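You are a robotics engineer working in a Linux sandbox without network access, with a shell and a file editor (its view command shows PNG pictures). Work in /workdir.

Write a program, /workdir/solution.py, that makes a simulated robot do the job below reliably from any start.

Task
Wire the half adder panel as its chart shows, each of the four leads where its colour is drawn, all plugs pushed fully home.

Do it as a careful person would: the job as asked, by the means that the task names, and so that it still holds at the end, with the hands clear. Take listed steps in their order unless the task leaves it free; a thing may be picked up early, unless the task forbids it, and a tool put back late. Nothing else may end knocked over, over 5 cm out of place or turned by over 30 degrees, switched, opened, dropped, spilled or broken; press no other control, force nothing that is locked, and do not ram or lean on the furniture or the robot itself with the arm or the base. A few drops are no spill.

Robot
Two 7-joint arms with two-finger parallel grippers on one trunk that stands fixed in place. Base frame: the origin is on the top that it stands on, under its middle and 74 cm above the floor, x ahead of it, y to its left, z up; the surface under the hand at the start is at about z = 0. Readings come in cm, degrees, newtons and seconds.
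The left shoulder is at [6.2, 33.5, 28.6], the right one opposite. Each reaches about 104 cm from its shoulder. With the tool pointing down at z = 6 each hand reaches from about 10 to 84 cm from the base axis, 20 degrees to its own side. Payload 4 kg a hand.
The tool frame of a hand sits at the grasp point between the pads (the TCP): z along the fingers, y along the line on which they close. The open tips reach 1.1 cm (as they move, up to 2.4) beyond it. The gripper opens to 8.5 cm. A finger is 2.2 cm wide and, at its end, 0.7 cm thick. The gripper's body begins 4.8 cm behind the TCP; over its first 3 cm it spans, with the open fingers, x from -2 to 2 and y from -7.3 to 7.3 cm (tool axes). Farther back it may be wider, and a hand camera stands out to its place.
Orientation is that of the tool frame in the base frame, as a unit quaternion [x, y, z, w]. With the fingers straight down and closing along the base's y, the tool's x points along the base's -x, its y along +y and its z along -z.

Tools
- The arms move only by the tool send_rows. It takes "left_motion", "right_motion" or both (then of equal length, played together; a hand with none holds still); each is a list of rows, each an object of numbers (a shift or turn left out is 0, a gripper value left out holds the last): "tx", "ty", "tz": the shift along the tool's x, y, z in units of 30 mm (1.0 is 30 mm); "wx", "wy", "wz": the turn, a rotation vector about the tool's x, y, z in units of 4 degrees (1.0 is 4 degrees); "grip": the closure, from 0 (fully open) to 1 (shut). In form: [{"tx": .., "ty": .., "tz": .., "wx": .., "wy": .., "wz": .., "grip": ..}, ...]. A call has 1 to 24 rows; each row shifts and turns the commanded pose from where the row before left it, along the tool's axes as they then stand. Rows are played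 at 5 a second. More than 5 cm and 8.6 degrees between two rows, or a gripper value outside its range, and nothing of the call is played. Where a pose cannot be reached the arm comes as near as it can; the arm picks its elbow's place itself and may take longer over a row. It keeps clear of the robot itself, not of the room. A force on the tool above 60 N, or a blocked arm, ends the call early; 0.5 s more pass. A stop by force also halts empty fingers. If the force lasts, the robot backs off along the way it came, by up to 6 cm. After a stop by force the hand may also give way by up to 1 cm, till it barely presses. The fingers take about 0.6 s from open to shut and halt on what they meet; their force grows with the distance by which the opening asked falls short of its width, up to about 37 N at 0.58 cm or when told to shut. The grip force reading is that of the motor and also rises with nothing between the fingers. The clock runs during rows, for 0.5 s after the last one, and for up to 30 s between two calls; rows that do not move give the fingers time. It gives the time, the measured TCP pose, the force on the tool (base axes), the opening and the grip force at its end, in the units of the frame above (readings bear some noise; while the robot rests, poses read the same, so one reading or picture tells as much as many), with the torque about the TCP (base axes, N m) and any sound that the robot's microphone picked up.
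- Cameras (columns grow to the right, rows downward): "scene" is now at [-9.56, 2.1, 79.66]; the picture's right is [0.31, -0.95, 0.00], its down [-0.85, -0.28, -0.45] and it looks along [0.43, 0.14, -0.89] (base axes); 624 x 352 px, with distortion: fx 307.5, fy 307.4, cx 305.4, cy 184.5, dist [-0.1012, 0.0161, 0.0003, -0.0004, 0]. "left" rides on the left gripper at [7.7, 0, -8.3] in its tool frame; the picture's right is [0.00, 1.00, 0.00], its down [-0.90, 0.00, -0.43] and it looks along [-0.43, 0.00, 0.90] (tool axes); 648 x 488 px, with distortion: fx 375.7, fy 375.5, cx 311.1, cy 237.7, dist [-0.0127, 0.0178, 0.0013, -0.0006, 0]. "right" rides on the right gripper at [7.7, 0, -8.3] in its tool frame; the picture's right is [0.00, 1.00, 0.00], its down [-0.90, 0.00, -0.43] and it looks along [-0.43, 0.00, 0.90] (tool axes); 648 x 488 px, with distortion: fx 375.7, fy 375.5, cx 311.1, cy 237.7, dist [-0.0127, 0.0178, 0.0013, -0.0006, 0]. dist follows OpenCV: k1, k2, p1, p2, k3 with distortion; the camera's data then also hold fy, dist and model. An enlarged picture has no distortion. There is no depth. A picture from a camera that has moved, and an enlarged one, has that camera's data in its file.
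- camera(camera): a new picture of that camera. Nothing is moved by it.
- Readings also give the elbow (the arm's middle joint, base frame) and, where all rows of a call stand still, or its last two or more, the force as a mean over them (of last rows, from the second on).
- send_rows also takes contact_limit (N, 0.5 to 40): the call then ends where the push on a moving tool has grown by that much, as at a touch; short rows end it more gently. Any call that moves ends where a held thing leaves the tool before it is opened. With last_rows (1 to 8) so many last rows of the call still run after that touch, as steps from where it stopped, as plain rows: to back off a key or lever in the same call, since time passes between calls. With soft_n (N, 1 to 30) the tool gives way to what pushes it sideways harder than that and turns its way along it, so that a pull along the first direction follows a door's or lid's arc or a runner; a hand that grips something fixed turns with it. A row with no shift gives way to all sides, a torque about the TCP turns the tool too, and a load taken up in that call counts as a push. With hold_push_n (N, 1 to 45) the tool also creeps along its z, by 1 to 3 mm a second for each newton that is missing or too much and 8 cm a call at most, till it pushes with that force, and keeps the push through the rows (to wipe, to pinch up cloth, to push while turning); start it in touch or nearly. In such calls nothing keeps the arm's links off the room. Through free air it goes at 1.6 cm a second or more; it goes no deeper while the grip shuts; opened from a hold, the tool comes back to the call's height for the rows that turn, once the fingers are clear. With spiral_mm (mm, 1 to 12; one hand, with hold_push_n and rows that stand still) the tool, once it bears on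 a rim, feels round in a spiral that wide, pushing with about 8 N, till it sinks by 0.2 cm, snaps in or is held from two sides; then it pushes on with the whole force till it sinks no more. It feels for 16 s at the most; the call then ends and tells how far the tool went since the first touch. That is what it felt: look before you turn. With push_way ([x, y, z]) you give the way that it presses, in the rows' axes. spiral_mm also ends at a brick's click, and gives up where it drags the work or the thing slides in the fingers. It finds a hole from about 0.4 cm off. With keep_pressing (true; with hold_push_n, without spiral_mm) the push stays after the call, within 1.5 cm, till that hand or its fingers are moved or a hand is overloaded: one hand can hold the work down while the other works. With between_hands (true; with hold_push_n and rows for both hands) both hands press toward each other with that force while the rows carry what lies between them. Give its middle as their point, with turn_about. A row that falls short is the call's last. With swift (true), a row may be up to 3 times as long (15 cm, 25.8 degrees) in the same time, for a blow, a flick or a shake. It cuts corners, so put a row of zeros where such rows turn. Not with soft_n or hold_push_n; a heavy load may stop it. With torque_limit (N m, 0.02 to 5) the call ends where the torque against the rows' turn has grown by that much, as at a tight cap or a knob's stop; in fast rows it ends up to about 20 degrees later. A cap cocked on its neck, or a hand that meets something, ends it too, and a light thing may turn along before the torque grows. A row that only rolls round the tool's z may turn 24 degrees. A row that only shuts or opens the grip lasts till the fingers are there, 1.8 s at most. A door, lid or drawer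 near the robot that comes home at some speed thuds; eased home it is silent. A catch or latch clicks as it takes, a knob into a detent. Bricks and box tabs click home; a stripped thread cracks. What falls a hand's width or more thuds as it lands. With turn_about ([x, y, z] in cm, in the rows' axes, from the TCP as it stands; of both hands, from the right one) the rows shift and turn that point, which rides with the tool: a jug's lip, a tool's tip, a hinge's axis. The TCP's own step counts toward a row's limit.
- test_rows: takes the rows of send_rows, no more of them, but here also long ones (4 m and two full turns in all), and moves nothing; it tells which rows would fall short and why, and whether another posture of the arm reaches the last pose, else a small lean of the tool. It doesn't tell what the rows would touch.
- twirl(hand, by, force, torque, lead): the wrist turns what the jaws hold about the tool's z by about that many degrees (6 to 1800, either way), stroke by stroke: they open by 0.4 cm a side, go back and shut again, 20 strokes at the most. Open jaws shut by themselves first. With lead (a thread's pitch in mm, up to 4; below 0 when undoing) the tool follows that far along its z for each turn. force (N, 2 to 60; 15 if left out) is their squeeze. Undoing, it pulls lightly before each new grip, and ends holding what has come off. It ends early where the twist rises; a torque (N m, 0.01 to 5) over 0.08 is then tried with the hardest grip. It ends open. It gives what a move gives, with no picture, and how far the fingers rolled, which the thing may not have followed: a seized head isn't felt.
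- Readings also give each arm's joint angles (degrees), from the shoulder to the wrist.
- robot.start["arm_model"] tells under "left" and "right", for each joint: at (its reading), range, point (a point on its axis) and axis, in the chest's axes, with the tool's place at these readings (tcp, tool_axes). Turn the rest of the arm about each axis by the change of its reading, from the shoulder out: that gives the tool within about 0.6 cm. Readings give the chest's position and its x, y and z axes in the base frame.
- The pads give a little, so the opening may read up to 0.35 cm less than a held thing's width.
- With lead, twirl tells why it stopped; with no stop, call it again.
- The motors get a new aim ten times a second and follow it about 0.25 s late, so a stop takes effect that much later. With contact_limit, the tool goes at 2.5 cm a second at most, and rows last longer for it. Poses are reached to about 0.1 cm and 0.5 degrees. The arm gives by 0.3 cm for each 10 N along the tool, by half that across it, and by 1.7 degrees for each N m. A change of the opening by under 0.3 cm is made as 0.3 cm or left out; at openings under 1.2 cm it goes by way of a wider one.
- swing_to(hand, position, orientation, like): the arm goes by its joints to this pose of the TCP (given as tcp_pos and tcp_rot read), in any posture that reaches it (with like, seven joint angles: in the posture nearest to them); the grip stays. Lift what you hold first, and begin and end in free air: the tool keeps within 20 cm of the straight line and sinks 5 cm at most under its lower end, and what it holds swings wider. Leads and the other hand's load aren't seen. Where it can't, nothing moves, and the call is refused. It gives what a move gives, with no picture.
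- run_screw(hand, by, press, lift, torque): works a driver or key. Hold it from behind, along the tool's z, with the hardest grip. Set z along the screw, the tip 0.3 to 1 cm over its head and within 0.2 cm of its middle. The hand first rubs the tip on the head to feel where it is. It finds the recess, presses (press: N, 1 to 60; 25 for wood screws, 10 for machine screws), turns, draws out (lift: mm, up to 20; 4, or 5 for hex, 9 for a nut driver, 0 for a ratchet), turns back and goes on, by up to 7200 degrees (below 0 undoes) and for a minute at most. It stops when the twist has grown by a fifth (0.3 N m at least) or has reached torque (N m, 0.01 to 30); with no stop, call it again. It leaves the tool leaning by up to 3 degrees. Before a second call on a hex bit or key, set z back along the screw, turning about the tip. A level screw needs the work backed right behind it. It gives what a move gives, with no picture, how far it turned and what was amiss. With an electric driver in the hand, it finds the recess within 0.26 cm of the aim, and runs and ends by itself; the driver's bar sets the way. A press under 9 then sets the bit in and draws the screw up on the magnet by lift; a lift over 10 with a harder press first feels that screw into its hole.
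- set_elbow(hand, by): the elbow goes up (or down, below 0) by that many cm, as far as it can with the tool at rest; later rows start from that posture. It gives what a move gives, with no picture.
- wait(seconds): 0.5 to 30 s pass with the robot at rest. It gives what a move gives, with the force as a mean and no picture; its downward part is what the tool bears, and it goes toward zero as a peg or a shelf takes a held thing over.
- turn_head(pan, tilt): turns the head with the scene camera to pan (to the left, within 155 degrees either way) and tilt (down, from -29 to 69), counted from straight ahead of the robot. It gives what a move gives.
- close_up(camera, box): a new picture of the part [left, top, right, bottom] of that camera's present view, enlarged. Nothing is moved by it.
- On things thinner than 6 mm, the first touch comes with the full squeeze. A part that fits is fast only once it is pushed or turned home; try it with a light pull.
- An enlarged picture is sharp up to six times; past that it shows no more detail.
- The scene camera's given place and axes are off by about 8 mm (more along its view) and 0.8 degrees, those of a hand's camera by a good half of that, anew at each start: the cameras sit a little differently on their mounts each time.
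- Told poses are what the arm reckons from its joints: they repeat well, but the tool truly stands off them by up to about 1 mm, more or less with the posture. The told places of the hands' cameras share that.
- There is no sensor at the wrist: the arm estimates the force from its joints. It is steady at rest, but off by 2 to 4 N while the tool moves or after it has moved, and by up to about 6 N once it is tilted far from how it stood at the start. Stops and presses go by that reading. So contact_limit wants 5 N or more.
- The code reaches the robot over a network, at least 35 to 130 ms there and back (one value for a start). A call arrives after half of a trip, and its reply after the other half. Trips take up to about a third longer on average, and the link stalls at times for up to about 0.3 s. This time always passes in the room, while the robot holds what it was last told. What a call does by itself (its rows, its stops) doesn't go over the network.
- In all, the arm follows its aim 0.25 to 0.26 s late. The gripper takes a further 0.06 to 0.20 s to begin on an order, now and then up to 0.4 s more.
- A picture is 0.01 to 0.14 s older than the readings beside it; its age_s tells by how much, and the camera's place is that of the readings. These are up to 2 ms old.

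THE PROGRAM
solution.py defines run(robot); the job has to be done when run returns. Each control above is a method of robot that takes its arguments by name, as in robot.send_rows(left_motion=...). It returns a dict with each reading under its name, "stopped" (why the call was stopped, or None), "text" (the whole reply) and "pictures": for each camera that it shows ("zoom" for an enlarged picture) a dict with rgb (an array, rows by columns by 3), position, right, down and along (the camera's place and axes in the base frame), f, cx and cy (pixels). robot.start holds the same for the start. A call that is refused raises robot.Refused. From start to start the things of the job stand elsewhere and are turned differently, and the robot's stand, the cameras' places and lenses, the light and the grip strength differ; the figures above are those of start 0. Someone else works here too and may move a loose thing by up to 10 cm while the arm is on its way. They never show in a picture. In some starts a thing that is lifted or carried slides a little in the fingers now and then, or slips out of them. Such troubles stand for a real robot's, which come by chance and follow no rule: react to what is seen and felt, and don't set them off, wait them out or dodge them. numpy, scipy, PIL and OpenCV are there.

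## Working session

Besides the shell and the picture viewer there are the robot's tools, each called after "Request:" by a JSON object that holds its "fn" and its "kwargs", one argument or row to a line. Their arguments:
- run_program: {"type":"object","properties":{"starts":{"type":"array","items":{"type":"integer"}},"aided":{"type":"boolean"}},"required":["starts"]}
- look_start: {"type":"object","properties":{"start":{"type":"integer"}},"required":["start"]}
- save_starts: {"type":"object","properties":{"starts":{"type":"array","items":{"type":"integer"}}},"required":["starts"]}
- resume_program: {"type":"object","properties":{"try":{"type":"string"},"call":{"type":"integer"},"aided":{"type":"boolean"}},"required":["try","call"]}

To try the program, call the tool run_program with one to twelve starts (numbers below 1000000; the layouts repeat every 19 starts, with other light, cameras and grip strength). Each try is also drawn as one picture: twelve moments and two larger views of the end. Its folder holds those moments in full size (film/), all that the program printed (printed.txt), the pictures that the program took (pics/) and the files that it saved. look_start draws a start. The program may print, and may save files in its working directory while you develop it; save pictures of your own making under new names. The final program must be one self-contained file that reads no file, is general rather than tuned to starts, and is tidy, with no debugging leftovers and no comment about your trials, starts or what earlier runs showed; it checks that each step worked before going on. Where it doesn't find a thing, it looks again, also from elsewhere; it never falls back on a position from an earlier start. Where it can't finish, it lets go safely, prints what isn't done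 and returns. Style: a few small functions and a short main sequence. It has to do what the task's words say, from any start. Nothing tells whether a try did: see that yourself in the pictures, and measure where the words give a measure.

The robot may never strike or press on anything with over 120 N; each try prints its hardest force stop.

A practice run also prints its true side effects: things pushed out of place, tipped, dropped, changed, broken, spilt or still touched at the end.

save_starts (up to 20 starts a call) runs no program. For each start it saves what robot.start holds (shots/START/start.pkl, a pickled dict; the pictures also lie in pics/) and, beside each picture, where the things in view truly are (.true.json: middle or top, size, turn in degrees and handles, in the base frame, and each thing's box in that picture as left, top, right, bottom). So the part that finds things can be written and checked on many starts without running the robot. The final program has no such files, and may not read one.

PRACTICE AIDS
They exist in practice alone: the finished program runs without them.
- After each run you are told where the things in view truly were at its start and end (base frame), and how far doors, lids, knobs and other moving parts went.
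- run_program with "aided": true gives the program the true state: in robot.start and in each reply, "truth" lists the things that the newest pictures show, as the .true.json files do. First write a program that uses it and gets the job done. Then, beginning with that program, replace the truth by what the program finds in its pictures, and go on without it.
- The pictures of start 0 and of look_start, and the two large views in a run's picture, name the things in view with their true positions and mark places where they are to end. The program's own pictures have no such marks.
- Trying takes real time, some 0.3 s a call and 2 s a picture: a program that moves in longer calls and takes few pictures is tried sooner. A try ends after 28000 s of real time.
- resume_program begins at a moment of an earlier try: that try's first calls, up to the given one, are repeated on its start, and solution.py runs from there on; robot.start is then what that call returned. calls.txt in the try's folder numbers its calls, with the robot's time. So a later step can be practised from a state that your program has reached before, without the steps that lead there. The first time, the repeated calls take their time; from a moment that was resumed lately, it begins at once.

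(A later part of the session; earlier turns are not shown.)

```bash
cd /workdir; cat dev/kin.py; cat dev/lib.py; cat dev/base.py; cat dev/mont.py; cat solution.py; nproc; free -g
```

```text
def turn(axis, deg):
    """Rotation matrices about one axis, for any array of angles."""
    deg = np.asarray(deg, float)
    K = np.cross(np.eye(3), axis)
    s, c = np.sin(np.radians(deg))[..., None, None], np.cos(np.radians(deg))[..., None, None]
    return np.eye(3) + s * K + (1 - c) * (K @ K)
EX, EY, UP = np.eye(3)
def U(v): return v / np.linalg.norm(v, axis=-1, keepdims=True)
class Kin:
    def __init__(self, start, hand):
        m = start['arm_model'][hand]
        self.at, self.axes = np.array(m['at']), U(np.array(m['axis']))
        self.low, self.high = np.array(m['range']).T
        self.points = np.array(m['point'] + [m['tcp']]) + start['chest position']
        self.tool = Rot.from_quat(start[hand + '_tcp_rot']).as_matrix()
        self.signs = np.array([-1, 1, 1, 1, 1, 1, 1] if hand == 'left' else [1, 1, -1, 1, -1, 1, -1])
        P = self.points
        self.shoulder = np.array([*P[0, :2], P[1, 2]])
        self.upper, self.fore, self.reach = (np.linalg.norm(P[a] - P[b]) for a, b in ((3, 1), (5, 3), (7, 5)))
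    def forward(self, q):
        R = np.broadcast_to(np.eye(3), q.shape[:-1] + (3, 3))
        points, axes = [np.broadcast_to(self.points[0], q.shape[:-1] + (3,))], []
        for j in range(7):
            axes.append(R @ self.axes[j])
            R = R @ turn(self.axes[j], q[..., j] - self.at[j])
            points.append(points[-1] + R @ (self.points[j + 1] - self.points[j]))
        return np.stack(points, -2), R @ self.tool, np.stack(axes, -2)
    def postures(self, p, R, swivels=np.arange(-90, 91, 7.5)):
        to = p - self.reach * R[:, 2] - self.shoulder
        d = np.linalg.norm(to); n = to / d
        a = (self.upper ** 2 - self.fore ** 2 + d * d) / (2 * d)
        if abs(a) >= self.upper: return np.zeros((0, 7))
        elbow = a * n + np.sqrt(self.upper ** 2 - a * a) * (turn(n, swivels) @ U(UP - n * n[2]))
        u, f = U(elbow), U(to - elbow)
        y = U(np.cross(u, f))
        first = Rot.from_matrix(np.stack([np.cross(y, u), y, u], -1)).as_euler('ZYZ', degrees=True)
        last = Rot.from_matrix(np.stack([np.cross(y, f), y, f], -2) @ R).as_euler('ZYZ', degrees=True) + [0, 0, 180]
        bend = np.degrees(np.arccos((u * f).sum(-1)))[:, None]
        flip = lambda e: (e, e * [1, -1, 1] + [180, 0, 180])
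        q = np.vstack([np.hstack([s, bend, w]) for s in flip(first) for w in flip(last)]) * self.signs
        return (q + 180) % 360 - 180
    def refine(self, q, p, R):
        for _ in range(3):
            P, Q, axes = self.forward(q)
            J = np.concatenate([np.cross(axes, P[:, 7:] - P[:, :7]), 20 * axes], -1)
            e = np.hstack([p - P[:, 7], 20 * Rot.from_matrix(R @ Q.swapaxes(1, 2)).as_rotvec()])
            q = q + np.degrees(J @ np.linalg.solve(J.swapaxes(1, 2) @ J + np.eye(6), e[..., None]))[..., 0]
        return q
def swing(b, k, h, q):
    P, R, _ = k.forward(np.array(q, float)); t = time.time(); c = b.last['clock']
    try:
        rep = b.upd(b.r.swing_to(hand=h, position=P[7].tolist(), orientation=Rot.from_matrix(R).as_quat().tolist(), like=list(map(float, q))))
    except b.r.Refused as e:
        print('REFUSED', e, np.array(q)); return
    print('swing', np.array(q), 'dq', np.array(rep[h + '_joint angles']) - q, 'dp', rep[h + '_tcp_pos'] - P[7], rep['stopped'], '%.1f sim %.1f real' % (rep['clock'] - c, time.time() - t))
    return rep
def nearest(b, k, h, p, R, sw=np.arange(-45, 46, 7.5)):
    q = k.refine(k.postures(np.array(p, float), R, sw), np.array(p, float), R)
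    q = q[((q > k.low + 8) & (q < k.high - 8)).all(1)]
    return q[np.argmin(np.linalg.norm(q - b.last[h + '_joint angles'], axis=1))]
import glob, pickle, json, time, sys
exec(''.join(open(f).read() for f in sorted(glob.glob('/workdir/src/*.py'))))
np.set_printoptions(precision=2, suppress=True, linewidth=180)
def hand_of(s, h): return pose(s[h + '_tcp_pos'], Rotation.from_quat(s[h + '_tcp_rot']).as_matrix())
def draw(view, plugs, zoom=1, gamma=0.7):
    im = (255 * np.clip(view.picture['rgb'] / 255, 0, 1) ** gamma).astype(np.uint8)
    im = cv2.resize(im, None, fx=zoom, fy=zoom, interpolation=cv2.INTER_CUBIC)
    px = lambda P: ((view.pixels(P) + 0.5) * zoom - 0.5)
    for p in plugs:
        h = cv2.convexHull(px(place(p, BODY)).astype(np.float32))
        cv2.polylines(im, [(h * 16).astype(np.int32)], True, (0, 255, 255), 1, cv2.LINE_AA, 4)
        a, b = (px(place(p, [[0, 0, 0], [0, 0, PIN]])) * 16).astype(int)
        cv2.line(im, tuple(a), tuple(b), (255, 0, 255), 1, cv2.LINE_AA, 4)
    return im
def sheet(ims, cols, name='/workdir/pics/m.png'):
    h, w = max(i.shape[0] for i in ims), max(i.shape[1] for i in ims)
    W = np.zeros((h * -(-len(ims) // cols), w * cols, 3), np.uint8)
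    for k, i in enumerate(ims): W[h * (k // cols):h * (k // cols) + i.shape[0], w * (k % cols):w * (k % cols) + i.shape[1]] = i
    cv2.imwrite(name, W[..., ::-1])
def desc(p):
    a = p[:3, 2]; return f"c={place(p,[0,0,-1.1])} yaw={(np.degrees(np.arctan2(a[1],a[0]))+90+180)%360-180:.1f} tilt={np.degrees(np.arccos(-a[2])):.1f}"
import numpy as np, time, pickle, os, cv2
from scipy.spatial.transform import Rotation as Rot
np.set_printoptions(precision=2, suppress=True, linewidth=160)
DOWN = np.diag([-1.0, 1.0, -1.0])
def rz(d): return Rot.from_euler('z', d, degrees=True).as_matrix()
def ry(d): return Rot.from_euler('y', d, degrees=True).as_matrix()
def rx(d): return Rot.from_euler('x', d, degrees=True).as_matrix()
class Bot:
    def __init__(s, robot):
        s.r = robot; s.last = dict(robot.start); s.n = 0
    def upd(s, rep):
        s.last.update({k: v for k, v in rep.items()}); return rep
    def pose(s, h):
        return np.array(s.last[h + '_tcp_pos']), Rot.from_quat(s.last[h + '_tcp_rot']).as_matrix()
    def rows(s, h, p, R, step=4.0, turn=8.0, grip=None):
        p0, R0 = s.pose(h)
        w = Rot.from_matrix(R0.T @ R).as_rotvec()
        n = max(1, int(np.ceil(max(np.linalg.norm(p - p0) / step, np.degrees(np.linalg.norm(w)) / turn))))
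        out = []
        for i in range(n):
            Ri = R0 @ Rot.from_rotvec(w * i / n).as_matrix()
            t = Ri.T @ (p - p0) / n / 3
            r = dict(zip(['tx', 'ty', 'tz', 'wx', 'wy', 'wz'], map(float, [*t, *(np.degrees(w) / n / 4)])))
            if grip is not None: r['grip'] = grip
            out.append(r)
        return out
    def go(s, h, p, R=None, step=4.0, turn=8.0, grip=None, **kw):
        R = s.pose(h)[1] if R is None else R
        rows = s.rows(h, np.array(p, float), R, step, turn, grip)
        t = time.time()
        for i in range(0, len(rows), 24):
            rep = s.upd(s.r.send_rows(**{h + '_motion': rows[i:i + 24]}, **kw))
            if rep['stopped']: break
        q, Q = s.pose(h)
        print('go', h, q, 'err', q - p, '%.2f deg' % np.degrees(Rot.from_matrix(Q.T @ R).magnitude()), 'F', rep[h + '_contact_force'], 'w', rep[h+'_gripper_width'], rep['stopped'], 'clock', rep['clock'], '%.1fs' % (time.time() - t), list(rep.get('pictures', {})))
        return rep
    def grip(s, h, g):
        rep = s.upd(s.r.send_rows(**{h + '_motion': [{'grip': g}]}))
        print('grip', g, rep[h + '_gripper_width'], rep[h + '_gripper_force'], rep[h + '_contact_force'])
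        return rep
    def shot(s, cam, name, box=None):
        t = time.time()
        rep = s.r.camera(camera=cam) if box is None else s.r.close_up(camera=cam, box=[int(b) for b in box])
        pic = dict(rep['pictures'][cam if box is None else 'zoom'])
        print('shot', name, pic['rgb'].shape, 'f', pic['f'], '%.1fs' % (time.time() - t))
        pic['state'] = {k: v for k, v in s.last.items() if k not in ('pictures', 'text', 'truth')}
        pic['truth'] = rep.get('truth')
        pickle.dump(pic, open(name + '.pkl', 'wb'))
        cv2.imwrite(name + '.png', pic['rgb'][..., ::-1])
        return pic
def project(pic, P):
    d = np.asarray(P, float) - pic['position']
    z = d @ pic['along']
    return np.stack([pic['cx'] + pic['f'] * (d @ pic['right']) / z, pic['cy'] + pic['f'] * (d @ pic['down']) / z], -1)
def unit(v): v = np.asarray(v, float); return v / np.linalg.norm(v)
def proj(p, P):
    d = np.asarray(P, float) - p['position']; z = d @ p['along']
    x, y = d @ p['right'] / z, d @ p['down'] / z
    k = p.get('dist', np.zeros(5)); r = x * x + y * y; s = 1 + k[0] * r + k[1] * r * r
    return np.stack([p['cx'] + p['f'] * (x * s + 2 * k[2] * x * y + k[3] * (r + 2 * x * x)), p['cy'] + p.get('fy', p['f']) * (y * s + k[2] * (r + 2 * y * y) + 2 * k[3] * x * y)], -1)
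SOCK = np.array([[x, y, 0] for y in (4.2, -4.2) for x in (5.4, 2.2, -2.2, -5.4)])
def quick_panel(p, S=10):
    X, Y = np.meshgrid(np.arange(15, 50, 1 / S), np.arange(-5, 50, 1 / S), indexing='ij')
    uv = proj(p, np.stack([X, Y, 0 * X + 3.2], -1)).astype(np.float32)
    g = cv2.remap(p['rgb'].max(2), uv[..., 0], uv[..., 1], cv2.INTER_LINEAR).astype(np.float32)
    A, B = np.meshgrid(np.arange(-7, 7.01, 1 / S), np.arange(-5.5, 5.51, 1 / S), indexing='ij')
    T = (np.min([np.hypot(A - s[0], B - s[1]) for s in SOCK], 0) > 0.7).astype(np.float32)
    _, v, _, (j, i) = cv2.minMaxLoc(cv2.matchTemplate(g, T, cv2.TM_CCOEFF_NORMED))
    return np.array([X[i, j] + 7, Y[i, j] + 5.5, 3.2]), v
def pick_pose(c, pin, th):
    t = np.radians(th); up = np.array([0, 0, 1.])
    z = pin * np.sin(t) - up * np.cos(t); x = pin * np.cos(t) + up * np.sin(t)
    R = np.stack([x, np.cross(z, x), z], 1)
    corner = c - 0.5 * up
    return corner - R @ [-1.1, 0, 2.35], R
import sys
from PIL import Image, ImageDraw
out, cols = sys.argv[1], int(sys.argv[2])
scale = 1.0
files = sys.argv[3:]
if files[0].replace('.','').isdigit(): scale = float(files.pop(0))
ims = [Image.open(f).convert('RGB') for f in files]
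ims = [i.resize((int(i.width*scale), int(i.height*scale)), Image.LANCZOS) for i in ims]
w, h = max(i.width for i in ims), max(i.height for i in ims)
W = Image.new('RGB', (w * cols, h * -(-len(ims) // cols)))
for k, i in enumerate(ims):
    ImageDraw.Draw(i).text((3, 3), files[k].split('/')[-1], fill=(255, 0, 255))
    W.paste(i, (w * (k % cols), h * (k // cols)))
W.save(out)
import numpy as np, time, pickle, os, cv2
from scipy.spatial.transform import Rotation as Rot
np.set_printoptions(precision=2, suppress=True, linewidth=160)
DOWN = np.diag([-1.0, 1.0, -1.0])
def rz(d): return Rot.from_euler('z', d, degrees=True).as_matrix()
def ry(d): return Rot.from_euler('y', d, degrees=True).as_matrix()
def rx(d): return Rot.from_euler('x', d, degrees=True).as_matrix()
class Bot:
    def __init__(s, robot):
        s.r = robot; s.last = dict(robot.start); s.n = 0
    def upd(s, rep):
        s.last.update({k: v for k, v in rep.items()}); return rep
    def pose(s, h):
        return np.array(s.last[h + '_tcp_pos']), Rot.from_quat(s.last[h + '_tcp_rot']).as_matrix()
    def rows(s, h, p, R, step=4.0, turn=8.0, grip=None):
        p0, R0 = s.pose(h)
        w = Rot.from_matrix(R0.T @ R).as_rotvec()
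        n = max(1, int(np.ceil(max(np.linalg.norm(p - p0) / step, np.degrees(np.linalg.norm(w)) / turn))))
        out = []
        for i in range(n):
            Ri = R0 @ Rot.from_rotvec(w * i / n).as_matrix()
            t = Ri.T @ (p - p0) / n / 3
            r = dict(zip(['tx', 'ty', 'tz', 'wx', 'wy', 'wz'], map(float, [*t, *(np.degrees(w) / n / 4)])))
            if grip is not None: r['grip'] = grip
            out.append(r)
        return out
    def go(s, h, p, R=None, step=4.0, turn=8.0, grip=None, **kw):
        R = s.pose(h)[1] if R is None else R
        rows = s.rows(h, np.array(p, float), R, step, turn, grip)
        t = time.time()
        for i in range(0, len(rows), 24):
            rep = s.upd(s.r.send_rows(**{h + '_motion': rows[i:i + 24]}, **kw))
            if rep['stopped']: break
        q, Q = s.pose(h)
        print('go', h, q, 'err', q - p, '%.2f deg' % np.degrees(Rot.from_matrix(Q.T @ R).magnitude()), 'F', rep[h + '_contact_force'], 'w', rep[h+'_gripper_width'], rep['stopped'], 'clock', rep['clock'], '%.1fs' % (time.time() - t), list(rep.get('pictures', {})))
        return rep
    def grip(s, h, g):
        rep = s.upd(s.r.send_rows(**{h + '_motion': [{'grip': g}]}))
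        print('grip', g, rep[h + '_gripper_width'], rep[h + '_gripper_force'], rep[h + '_contact_force'])
        return rep
    def shot(s, cam, name, box=None):
        t = time.time()
        rep = s.r.camera(camera=cam) if box is None else s.r.close_up(camera=cam, box=[int(b) for b in box])
        pic = dict(rep['pictures'][cam if box is None else 'zoom'])
        print('shot', name, pic['rgb'].shape, 'f', pic['f'], '%.1fs' % (time.time() - t))
        pic['state'] = {k: v for k, v in s.last.items() if k not in ('pictures', 'text', 'truth')}
        pic['truth'] = rep.get('truth')
        pickle.dump(pic, open(name + '.pkl', 'wb'))
        cv2.imwrite(name + '.png', pic['rgb'][..., ::-1])
        return pic
def project(pic, P):
    d = np.asarray(P, float) - pic['position']
    z = d @ pic['along']
    return np.stack([pic['cx'] + pic['f'] * (d @ pic['right']) / z, pic['cy'] + pic['f'] * (d @ pic['down']) / z], -1)
def unit(v): v = np.asarray(v, float); return v / np.linalg.norm(v)
def proj(p, P):
    d = np.asarray(P, float) - p['position']; z = d @ p['along']
    x, y = d @ p['right'] / z, d @ p['down'] / z
    k = p.get('dist', np.zeros(5)); r = x * x + y * y; s = 1 + k[0] * r + k[1] * r * r
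    return np.stack([p['cx'] + p['f'] * (x * s + 2 * k[2] * x * y + k[3] * (r + 2 * x * x)), p['cy'] + p.get('fy', p['f']) * (y * s + k[2] * (r + 2 * y * y) + 2 * k[3] * x * y)], -1)
SOCK = np.array([[x, y, 0] for y in (4.2, -4.2) for x in (5.4, 2.2, -2.2, -5.4)])
def quick_panel(p, S=10):
    X, Y = np.meshgrid(np.arange(15, 50, 1 / S), np.arange(-5, 50, 1 / S), indexing='ij')
    uv = proj(p, np.stack([X, Y, 0 * X + 3.2], -1)).astype(np.float32)
    g = cv2.remap(p['rgb'].max(2), uv[..., 0], uv[..., 1], cv2.INTER_LINEAR).astype(np.float32)
    A, B = np.meshgrid(np.arange(-7, 7.01, 1 / S), np.arange(-5.5, 5.51, 1 / S), indexing='ij')
    T = (np.min([np.hypot(A - s[0], B - s[1]) for s in SOCK], 0) > 0.7).astype(np.float32)
    _, v, _, (j, i) = cv2.minMaxLoc(cv2.matchTemplate(g, T, cv2.TM_CCOEFF_NORMED))
    return np.array([X[i, j] + 7, Y[i, j] + 5.5, 3.2]), v
def pick_pose(c, pin, th):
    t = np.radians(th); up = np.array([0, 0, 1.])
    z = pin * np.sin(t) - up * np.cos(t); x = pin * np.cos(t) + up * np.sin(t)
    R = np.stack([x, np.cross(z, x), z], 1)
    corner = c - 0.5 * up
    return corner - R @ [-1.1, 0, 2.35], R
def turn(axis, deg):
    """Rotation matrices about one axis, for any array of angles."""
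    deg = np.asarray(deg, float)
    K = np.cross(np.eye(3), axis)
    s, c = np.sin(np.radians(deg))[..., None, None], np.cos(np.radians(deg))[..., None, None]
    return np.eye(3) + s * K + (1 - c) * (K @ K)
EX, EY, UP = np.eye(3)
def U(v): return v / np.linalg.norm(v, axis=-1, keepdims=True)
class Kin:
    def __init__(self, start, hand):
        m = start['arm_model'][hand]
        self.at, self.axes = np.array(m['at']), U(np.array(m['axis']))
        self.low, self.high = np.array(m['range']).T
        self.points = np.array(m['point'] + [m['tcp']]) + start['chest position']
        self.tool = Rot.from_quat(start[hand + '_tcp_rot']).as_matrix()
        self.signs = np.array([-1, 1, 1, 1, 1, 1, 1] if hand == 'left' else [1, 1, -1, 1, -1, 1, -1])
        P = self.points
        self.shoulder = np.array([*P[0, :2], P[1, 2]])
        self.upper, self.fore, self.reach = (np.linalg.norm(P[a] - P[b]) for a, b in ((3, 1), (5, 3), (7, 5)))
    def forward(self, q):
        R = np.broadcast_to(np.eye(3), q.shape[:-1] + (3, 3))
        points, axes = [np.broadcast_to(self.points[0], q.shape[:-1] + (3,))], []
        for j in range(7):
            axes.append(R @ self.axes[j])
            R = R @ turn(self.axes[j], q[..., j] - self.at[j])
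            points.append(points[-1] + R @ (self.points[j + 1] - self.points[j]))
        return np.stack(points, -2), R @ self.tool, np.stack(axes, -2)
    def postures(self, p, R, swivels=np.arange(-90, 91, 7.5)):
        to = p - self.reach * R[:, 2] - self.shoulder
        d = np.linalg.norm(to); n = to / d
        a = (self.upper ** 2 - self.fore ** 2 + d * d) / (2 * d)
        if abs(a) >= self.upper: return np.zeros((0, 7))
        elbow = a * n + np.sqrt(self.upper ** 2 - a * a) * (turn(n, swivels) @ U(UP - n * n[2]))
        u, f = U(elbow), U(to - elbow)
        y = U(np.cross(u, f))
        first = Rot.from_matrix(np.stack([np.cross(y, u), y, u], -1)).as_euler('ZYZ', degrees=True)
        last = Rot.from_matrix(np.stack([np.cross(y, f), y, f], -2) @ R).as_euler('ZYZ', degrees=True) + [0, 0, 180]
        bend = np.degrees(np.arccos((u * f).sum(-1)))[:, None]
        flip = lambda e: (e, e * [1, -1, 1] + [180, 0, 180])
        q = np.vstack([np.hstack([s, bend, w]) for s in flip(first) for w in flip(last)]) * self.signs
        return (q + 180) % 360 - 180
    def refine(self, q, p, R):
        for _ in range(3):
            P, Q, axes = self.forward(q)
            J = np.concatenate([np.cross(axes, P[:, 7:] - P[:, :7]), 20 * axes], -1)
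            e = np.hstack([p - P[:, 7], 20 * Rot.from_matrix(R @ Q.swapaxes(1, 2)).as_rotvec()])
            q = q + np.degrees(J @ np.linalg.solve(J.swapaxes(1, 2) @ J + np.eye(6), e[..., None]))[..., 0]
        return q
def swing(b, k, h, q):
    P, R, _ = k.forward(np.array(q, float)); t = time.time(); c = b.last['clock']
    try:
        rep = b.upd(b.r.swing_to(hand=h, position=P[7].tolist(), orientation=Rot.from_matrix(R).as_quat().tolist(), like=list(map(float, q))))
    except b.r.Refused as e:
        print('REFUSED', e, np.array(q)); return
    print('swing', np.array(q), 'dq', np.array(rep[h + '_joint angles']) - q, 'dp', rep[h + '_tcp_pos'] - P[7], rep['stopped'], '%.1f sim %.1f real' % (rep['clock'] - c, time.time() - t))
    return rep
def nearest(b, k, h, p, R, sw=np.arange(-45, 46, 7.5)):
    q = k.refine(k.postures(np.array(p, float), R, sw), np.array(p, float), R)
    q = q[((q > k.low + 8) & (q < k.high - 8)).all(1)]
    return q[np.argmin(np.linalg.norm(q - b.last[h + '_joint angles'], axis=1))]
def truthplugs(b, col):
    T = b.r.camera(camera='scene')['truth']
    T = [t for t in T if t['name'] == col + ' banana plug']
    print([(t['centre'], t['yaw'], t['tilt']) for t in T])
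    return T
def do(b, k, h, t, sock, az, name, th=45, mode='steps'):
    a = np.radians(t['yaw'] - 90); ph = np.radians(90 - t['tilt']); pin = np.array([np.cos(a), np.sin(a), 0])
    c = np.array(t['centre']) - 0.9 * pin
    p, R = pick_pose(c, pin, th)
    b.grip(h, 0.72)
    swing(b, k, h, nearest(b, k, h, p + [0, 0, 14], R))
    b.go(h, p + [0, 0, 1], R)
    b.go(h, p - [0, 0, 0.02], R)
    b.grip(h, 1.0)
    q, Q = b.pose(h)
    face = Q.T @ (c + 2.0 * pin - q); ax = Q.T @ pin
    b.go(h, p + [0, 0, 10], R)
    pic = b.shot(h, name + 'c')
    q, Q = b.pose(h)
    u = proj(pic, q + Q @ face); box = [u[0] - 81, u[1] - 60, u[0] + 81, u[1] + 62]
    lean = np.array([np.cos(np.radians(az)), np.sin(np.radians(az)), 0]); up = np.array([0, 0, 1.]); tt = np.radians(th)
    R2 = rz(az + 180) @ ry(th - 90) @ DOWN
    p2 = sock - R2 @ face
    rep = b.go(h, p2 + [0, 0, 9], R2); print(rep[h + '_joint angles'])
    b.go(h, p2 + [0, 0, 2.5], R2)
    b.go(h, p2 + [0, 0, 1.7], R2)
    b.shot(h, name + 'e', box)
    if mode == 'steps':
        for i in range(8):
            b.go(h, p2 + [0, 0, 1.3 - 0.3 * i], R2, step=0.2)
            rep = b.upd(b.r.wait(seconds=0.5)); print(rep[h + '_mean force'], rep[h + '_moment'], [l for l in rep['text'].split('\n') if 'sound' in l or 'click' in l])
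            b.shot(h, name + f'f{i}', box)
            if rep[h + '_mean force'][2] > 35: break
    else:
        rep = b.upd(b.r.send_rows(**{h + '_motion': [{}] * 3}, hold_push_n=25, spiral_mm=4, push_way=[float(v) for v in -R2[2]]))
        print(rep['text'], 'home', p2)
    b.shot(h, name + 'g', box)
    b.grip(h, 0.74)
    q, Q = b.pose(h)
    b.go(h, q + 2.5 * lean + 1.0 * up, R2)
    b.shot(h, name + 'h')
    b.go(h, q + 6 * lean + 14 * up, R2)
    swing(b, k, h, nearest(b, k, h, [36, 5, 25], rz(20) @ ry(25) @ DOWN))
    b.shot(h, name + 'i')
def run(robot):
    b = Bot(robot); K = {h: Kin(robot.start, h) for h in ('left', 'right')}
    swing(b, K['left'], 'left', [22, -5, 5, 75, 1, 66, 160])
    c = np.array([32.39, 12.97, 3.35])
    do(b, K['right'], 'right', truthplugs(b, 'red')[0], c + SOCK[4], -120, 'r1')
    truthplugs(b, 'red')
    do(b, K['right'], 'right', truthplugs(b, 'green')[0], c + SOCK[7], -120, 'r2', mode='spiral')
2
               total        used        free      shared  buff/cache   available
Mem:               3           0           3           0           0           3
Swap:              0           0           0
```

View /workdir/start0/pics/000_scene.png

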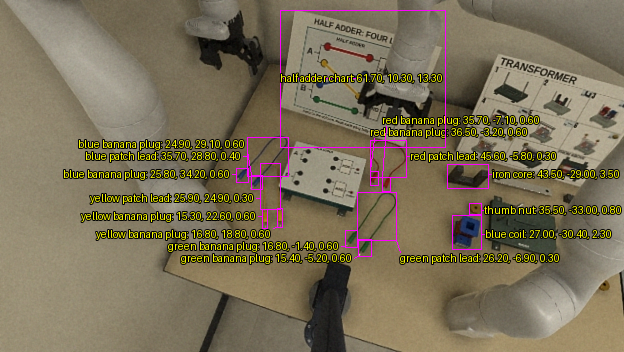

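```bash
cd /workdir; ls runs/007_start1 runs/007_start1/film; cat runs/007_start1/printed.txt | head -120; ls shots/0 shots/0/pics; cat shots/0/pics/000_scene.true.json | head -100
```

```text
runs/007_start1:
calls.txt
film
film.png
pics
printed.txt
r1c.pkl
r1c.png
r1e.pkl
r1e.png
r1f0.pkl
r1f0.png
r1f1.pkl
r1f1.png
r1f2.pkl
r1f2.png
r1f3.pkl
r1f3.png
r1f4.pkl
r1f4.png
r1f5.pkl
r1f5.png
r1f6.pkl
r1f6.png
r1f7.pkl
r1f7.png
r1g.pkl
r1g.png
r1h.pkl
r1h.png
r1i.pkl
r1i.png
r2c.pkl
r2c.png
r2e.pkl
r2e.png
r2g.pkl
r2g.png
r2h.pkl
r2h.png
r2i.pkl
r2i.png
solution.py

runs/007_start1/film:
00_0s.png
01_3s.png
02_14s.png
03_20s.png
04_26s.png
05_36s.png
06_47s.png
07_48s.png
08_53s.png
09_59s.png
10_85s.png
11_85s.png
swing [ 22  -5   5  75   1  66 160] dq [ 1.3  0.1  0.8 -0.3  0.7  0.3 -0.4] dp [-0.   -0.05  0.09] None 2.9 sim 3.0 real
[([17.6, -3.6, 0.6], -80.0, 90), ([18.3, -7.5, 0.6], -80.0, 90)]
grip 0.72 2.35 0.0 [-0.2, 0.1, 0.2]
swing [ 29.5   41.86 -22.48  96.34 -13.34  80.   145.15] dq [-0.2   0.14 -0.42 -0.04  0.24  0.   -0.35] dp [-0.06 -0.01  0.  ] None 2.0 sim 0.9 real
go right [19.49 -3.21  3.49] err [ 0.13  0.08 -0.05] 0.32 deg F [-1.4, -0.1, 0.2] w 2.35 None clock 7.8 0.7s []
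go right [19.24 -3.36  2.58] err [-0.12 -0.07  0.06] 0.30 deg F [-1.5, 1.0, 0.8] w 2.35 None clock 8.5 0.5s []
grip 1.0 1.25 28.9 [-1.0, 0.5, 0.1]
go right [19.46 -3.31 12.56] err [ 0.1  -0.02  0.02] 0.17 deg F [0.0, 1.2, -2.0] w 1.25 None clock 11.0 2.2s []
shot r1c (488, 648, 3) f 375.7 0.7s
go right [36.77  7.07 15.12] err [-0.04  0.02  0.  ] 0.58 deg F [1.0, 3.1, 0.0] w 1.25 None clock 14.4 5.4s []
[50.1, 25.7, 5.0, 134.8, 26.4, -27.8, 165.1]
go right [36.79  7.05  8.57] err [-0.02  0.   -0.05] 0.58 deg F [1.4, 1.0, 1.4] w 1.25 None clock 15.4 1.7s []
go right [36.8   7.04  7.83] err [-0.01 -0.01  0.01] 0.41 deg F [1.8, 2.3, 1.9] w 1.25 None clock 16.2 1.5s []
shot r1e (488, 648, 3) f 1500.1 0.8s
go right [36.83  7.07  7.41] err [ 0.02  0.02 -0.01] 0.27 deg F [1.6, 2.5, 1.5] w 1.25 None clock 17.5 1.8s []
[1.74, 2.61, 1.35] [-0.48, 0.39, -0.02] []
shot r1f0 (488, 648, 3) f 1500.1 0.8s
go right [36.89  7.1   7.21] err [0.08 0.05 0.09] 0.38 deg F [2.2, 2.3, 3.8] w 1.25 None clock 19.7 2.0s []
[2.34, 2.27, 4.12] [-0.4, 0.22, -0.05] []
shot r1f1 (488, 648, 3) f 1500.1 0.7s
go right [36.87  7.09  7.08] err [0.06 0.04 0.26] 0.40 deg F [2.9, 2.4, 7.4] w 1.25 None clock 22.1 1.8s []
[2.93, 2.5, 7.47] [-0.46, 0.37, -0.02] []
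shot r1f2 (488, 648, 3) f 1500.1 0.7s
go right [36.85  7.06  6.65] err [0.04 0.01 0.13] 0.65 deg F [1.6, 2.4, 10.7] w 1.25 None clock 24.4 2.0s []
[1.71, 2.4, 10.76] [-0.26, 0.19, -0.12] []
shot r1f3 (488, 648, 3) f 1500.1 0.9s
go right [36.84  7.07  6.57] err [0.03 0.02 0.35] 0.38 deg F [1.7, 2.0, 14.4] w 1.25 None clock 27.0 2.1s []
[1.74, 1.88, 14.31] [-0.25, 0.06, -0.12] []
shot r1f4 (488, 648, 3) f 1500.1 0.9s
go right [36.84  7.11  6.12] err [0.03 0.06 0.2 ] 0.22 deg F [0.3, 2.2, 18.7] w 1.25 None clock 29.6 2.4s []
[0.27, 2.12, 18.46] [-0.24, 0.02, -0.13] []
shot r1f5 (488, 648, 3) f 1500.1 1.0s
go right [36.85  7.1   6.1 ] err [0.04 0.05 0.48] 0.75 deg F [-0.8, 0.8, 26.7] w 1.25 None clock 32.0 1.9s []
[-0.87, 0.79, 26.49] [-0.1, -0.09, -0.2] []
shot r1f6 (488, 648, 3) f 1500.1 0.7s
go right [36.89  7.13  5.83] err [0.08 0.08 0.51] 0.84 deg F [-2.6, -0.9, 35.0] w 1.25 None clock 34.5 1.8s []
[-2.52, -1.02, 35.08] [0.11, -0.1, -0.03] []
shot r1f7 (488, 648, 3) f 1500.1 0.8s
shot r1g (488, 648, 3) f 1500.1 0.8s
grip 0.74 2.69 4.9 [-1.1, 0.5, 32.9]
go right [35.82  5.02  5.84] err [ 0.12 -0.04 -0.87] 0.82 deg F [2.5, 2.0, 2.4] w 2.23 stopped in row 1 (right hand): the held thing left the tool; the commanded pose is now the measured one clock 39.0 1.2s []
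shot r1h (488, 648, 3) f 375.7 0.8s
go right [33.99  2.07 19.72] err [0.04 0.04 0.01] 0.42 deg F [1.6, 2.3, 0.8] w 2.23 None clock 40.5 0.9s []
swing [ 40.66  44.28  -9.97  56.92  -5.02 101.26 150.76] dq [ 0.34 -0.08  0.87  0.08 -0.58 -0.06  0.14] dp [-0.01  0.02 -0.03] None 7.0 sim 4.7 real
shot r1i (488, 648, 3) f 375.7 1.0s
[([37.9, 8.8, 4.5], -30.0, 1), ([27.0, -3.0, 0.6], -75.0, 90)]
[([29.9, -16.7, 0.6], -90.0, 90), ([29.8, -20.7, 0.6], -90.0, 90)]
grip 0.72 2.23 0.1 [1.5, 1.7, -1.5]
swing [ 18.81  41.16   0.06  92.88 -13.14  89.44 166.61] dq [-2.31  0.14 -3.86 -0.08  1.54 -0.44 -2.11] dp [-0.02  0.01  0.03] None 2.3 sim 1.6 real
go right [ 31.7  -16.67   3.5 ] err [ 0.02  0.03 -0.04] 0.31 deg F [-0.6, 0.9, -0.4] w 2.23 None clock 52.3 1.0s []
go right [ 31.64 -16.75   2.54] err [-0.04 -0.05  0.02] 0.67 deg F [0.9, 0.5, -1.5] w 2.23 None clock 53.3 0.8s []
grip 1.0 1.25 28.6 [0.5, 0.5, -1.3]
go right [ 31.69 -16.62  12.61] err [0.01 0.08 0.07] 0.27 deg F [0.7, 0.4, -0.3] w 1.25 None clock 55.6 2.4s []
shot r2c (488, 648, 3) f 375.7 1.0s
go right [26.16  7.06 15.21] err [ 0.14 -0.06 -0.04] 0.31 deg F [1.3, 1.1, 2.5] w 1.25 None clock 59.4 6.3s []
[79.7, 22.1, 17.4, 145.2, 4.1, -31.4, 169.2]
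go right [26.14  7.14 14.25] err [0.12 0.02 5.5 ] 0.33 deg F [1.7, 1.7, 1.9] w 1.25 None clock 60.4 2.5s []
go right [26.19  7.23 13.84] err [0.17 0.11 5.89] 0.33 deg F [1.9, 1.6, 1.3] w 1.25 None clock 61.1 1.9s []
shot r2e (488, 648, 3) f 1500.1 0.9s
clock: 73.8
left_tcp_pos: [51.56, 19.65, 59.01]
left_tcp_rot: [-0.025, 0.927, -0.111, 0.357]
left_contact_force: [1.7, 0.8, 1.2]
left_mean force: [1.67, 0.79, 1.14]
left_moment: [-0.19, 0.57, -0.08]
left_gripper_width: 8.52
left_gripper_force: 0.0
left_joint angles: [23.3, -5.0, 5.8, 74.9, 1.7, 66.2, 159.6]
left_elbow: [2.91, 34.91, 70.5]
right_tcp_pos: [26.21, 7.26, 13.26]
right_tcp_rot: [-0.461, 0.802, 0.19, 0.33]
right_contact_force: [1.6, 1.7, 1.3]
right_mean force: [0.95, 1.77, 0.24]
right_moment: [-0.32, 0.37, -0.1]
right_gripper_width: 1.25
right_gripper_force: 29.0
right_joint angles: [73.0, 26.2, 8.7, 145.3, -1.7, -35.7, 174.9]
right_elbow: [12.0, -15.32, 66.29]
right hand out of reach, approached as far as the arm can: row 3 (row 3: joint 4, 7 at its end (1 is at the shoulder); short by 0.0 cm and 0.0 degrees)
right joints allow a turn about the tool's z of: [360.0, 0.0]
chest position: [0.0, 0.01, 28.58]
chest axes: [[1.0, 0.0, 0.0], [0.0, 1.0, 0.0], [0.0, 0.0, 1.0]]
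head pan, tilt: [7.9, 61.6] home [26.02  7.12  6.25]
shot r2g (488, 648, 3) f 1500.1 1.0s
grip 0.74 2.23 0.0 [0.8, 2.1, 1.7]
go right [26.21  7.28 13.23] err [ 1.25  2.17 -1.  ] 0.33 deg F [1.0, 2.1, 1.4] w 2.23 None clock 76.1 1.3s []
shot r2h (488, 648, 3) f 375.7 0.9s
go right [24.29  3.97 22.47] err [ 1.08  1.89 -4.76] 0.42 deg F [1.7, 2.5, -0.3] w 2.23 None clock 78.3 1.8s []
swing [ 57.86  45.23  29.62  58.02 -26.32 105.76 166.84] dq [-2.06 -0.73 -5.12 -0.02  2.82 -1.06 -1.94] dp [-0.01 -0.03 -0.01] None 6.6 sim 4.6 real
shot r2i (488, 648, 3) f 375.7 1.0s
shots/0:
pics
start.pkl

shots/0/pics:
000_left.json
000_left.png
000_left.true.json
000_right.json
000_right.png
000_right.true.json
000_scene.json
000_scene.png
000_scene.true.json
{"time_s": 0.0, "things": [{"name": "red patch lead", "centre": [45.6, -5.8, 0.3], "corners": [[38.3, -7.6, 0.6], [46.8, -11.2, 0.2], [50.7, -2.9, 0.2], [45.5, -0.3, 0.2]], "top_z": 0.6, "box": [370, 140, 406, 177]}, {"name": "red banana plug", "centre": [36.5, -3.2, 0.6], "size": [1.2, 1.2, 5.0], "yaw": -100.0, "tilt": 90, "foot_top_z": [0.0, 1.2], "box": [370, 171, 378, 185]}, {"name": "red banana plug", "centre": [35.7, -7.1, 0.6], "size": [1.2, 1.2, 5.0], "yaw": -100.0, "tilt": 90, "foot_top_z": [0.0, 1.2], "box": [382, 177, 390, 191]}, {"name": "yellow patch lead", "centre": [25.9, 24.9, 0.3], "corners": [[17.7, 23.6, 0.6], [19.2, 19.9, 0.6], [32.3, 25.7, 0.2], [30.8, 29.1, 0.2]], "top_z": 0.6, "box": [260, 163, 280, 209]}, {"name": "yellow banana plug", "centre": [15.3, 22.6, 0.6], "size": [1.2, 1.2, 5.0], "yaw": -67.0, "tilt": 90, "foot_top_z": [0.0, 1.2], "box": [262, 209, 267, 228]}, {"name": "yellow banana plug", "centre": [16.8, 18.8, 0.6], "size": [1.2, 1.2, 5.0], "yaw": -67.0, "tilt": 90, "foot_top_z": [0.0, 1.2], "box":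 [277, 208, 282, 227]}, {"name": "blue patch lead", "centre": [35.7, 28.8, 0.4], "corners": [[27.4, 28.4, 0.6], [41.7, 25.5, 0.2], [42.4, 28.4, 0.2], [28.3, 33.5, 0.6]], "top_z": 0.7, "box": [247, 137, 288, 176]}, {"name": "blue banana plug", "centre": [25.8, 34.2, 0.6], "size": [1.2, 1.2, 5.0], "yaw": -107.0, "tilt": 90, "foot_top_z": [0.0, 1.2], "box": [236, 168, 248, 182]}, {"name": "blue banana plug", "centre": [24.9, 29.1, 0.6], "size": [1.2, 1.2, 5.0], "yaw": -107.0, "tilt": 89, "foot_top_z": [0.0, 1.3], "box": [251, 175, 262, 189]}, {"name": "green patch lead", "centre": [26.2, -6.9, 0.3], "corners": [[17.8, -6.0, 0.6], [31.9, -10.6, 0.2], [33.0, -7.8, 0.2], [19.2, -2.3, 0.6]], "top_z": 0.6, "box": [357, 192, 396, 240]}, {"name": "green banana plug", "centre": [16.8, -1.4, 0.6], "size": [1.2, 1.2, 5.0], "yaw": -110.0, "tilt": 90, "foot_top_z": [0.0, 1.2], "box": [345, 230, 357, 247]}, {"name": "green banana plug", "centre": [15.4, -5.2, 0.6], "size": [1.2, 1.2, 5.0], "yaw": -110.0, "tilt": 90, "foot_top_z": [0.0, 1.2], "box": [358, 239, 371, 256]}, {"name": "half adder chart", "centre": [61.7, 10.3, 13.3], "size": [42.0, 19.3, 26.5], "yaw": -95.0, "tilt": 0, "foot_top_z": [0.0, 26.5], "box": [280, 10, 445, 147]}, {"name": "iron core", "centre": [43.5, -29.0, 3.5], "size": [9.0, 2.0, 7.0], "yaw": -85.0, "tilt": 0, "foot_top_z": [0.0, 7.0], "box": [447, 164, 488, 188]}, {"name": "blue coil", "centre": [27.0, -30.4, 2.3], "size": [4.8, 6.9, 4.6], "yaw": -95.0, "tilt": 0, "foot_top_z": [0.0, 4.6], "box": [452, 215, 481, 249]}, {"name": "thumb nut", "centre": [35.5, -33.0, 0.8], "size": [3.0, 3.0, 1.5], "yaw": 90.0, "tilt": 0, "foot_top_z": [0.0, 1.5], "box": [469, 203, 481, 214]}]}
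```

```bash
cd /workdir; python dev/mont.py pics/m.png 3 runs/007_start1/r1c.png runs/007_start1/r1e.png runs/007_start1/r1f2.png runs/007_start1/r1f5.png runs/007_start1/r1h.png runs/007_start1/r1i.png
```

```text
(no output)
```

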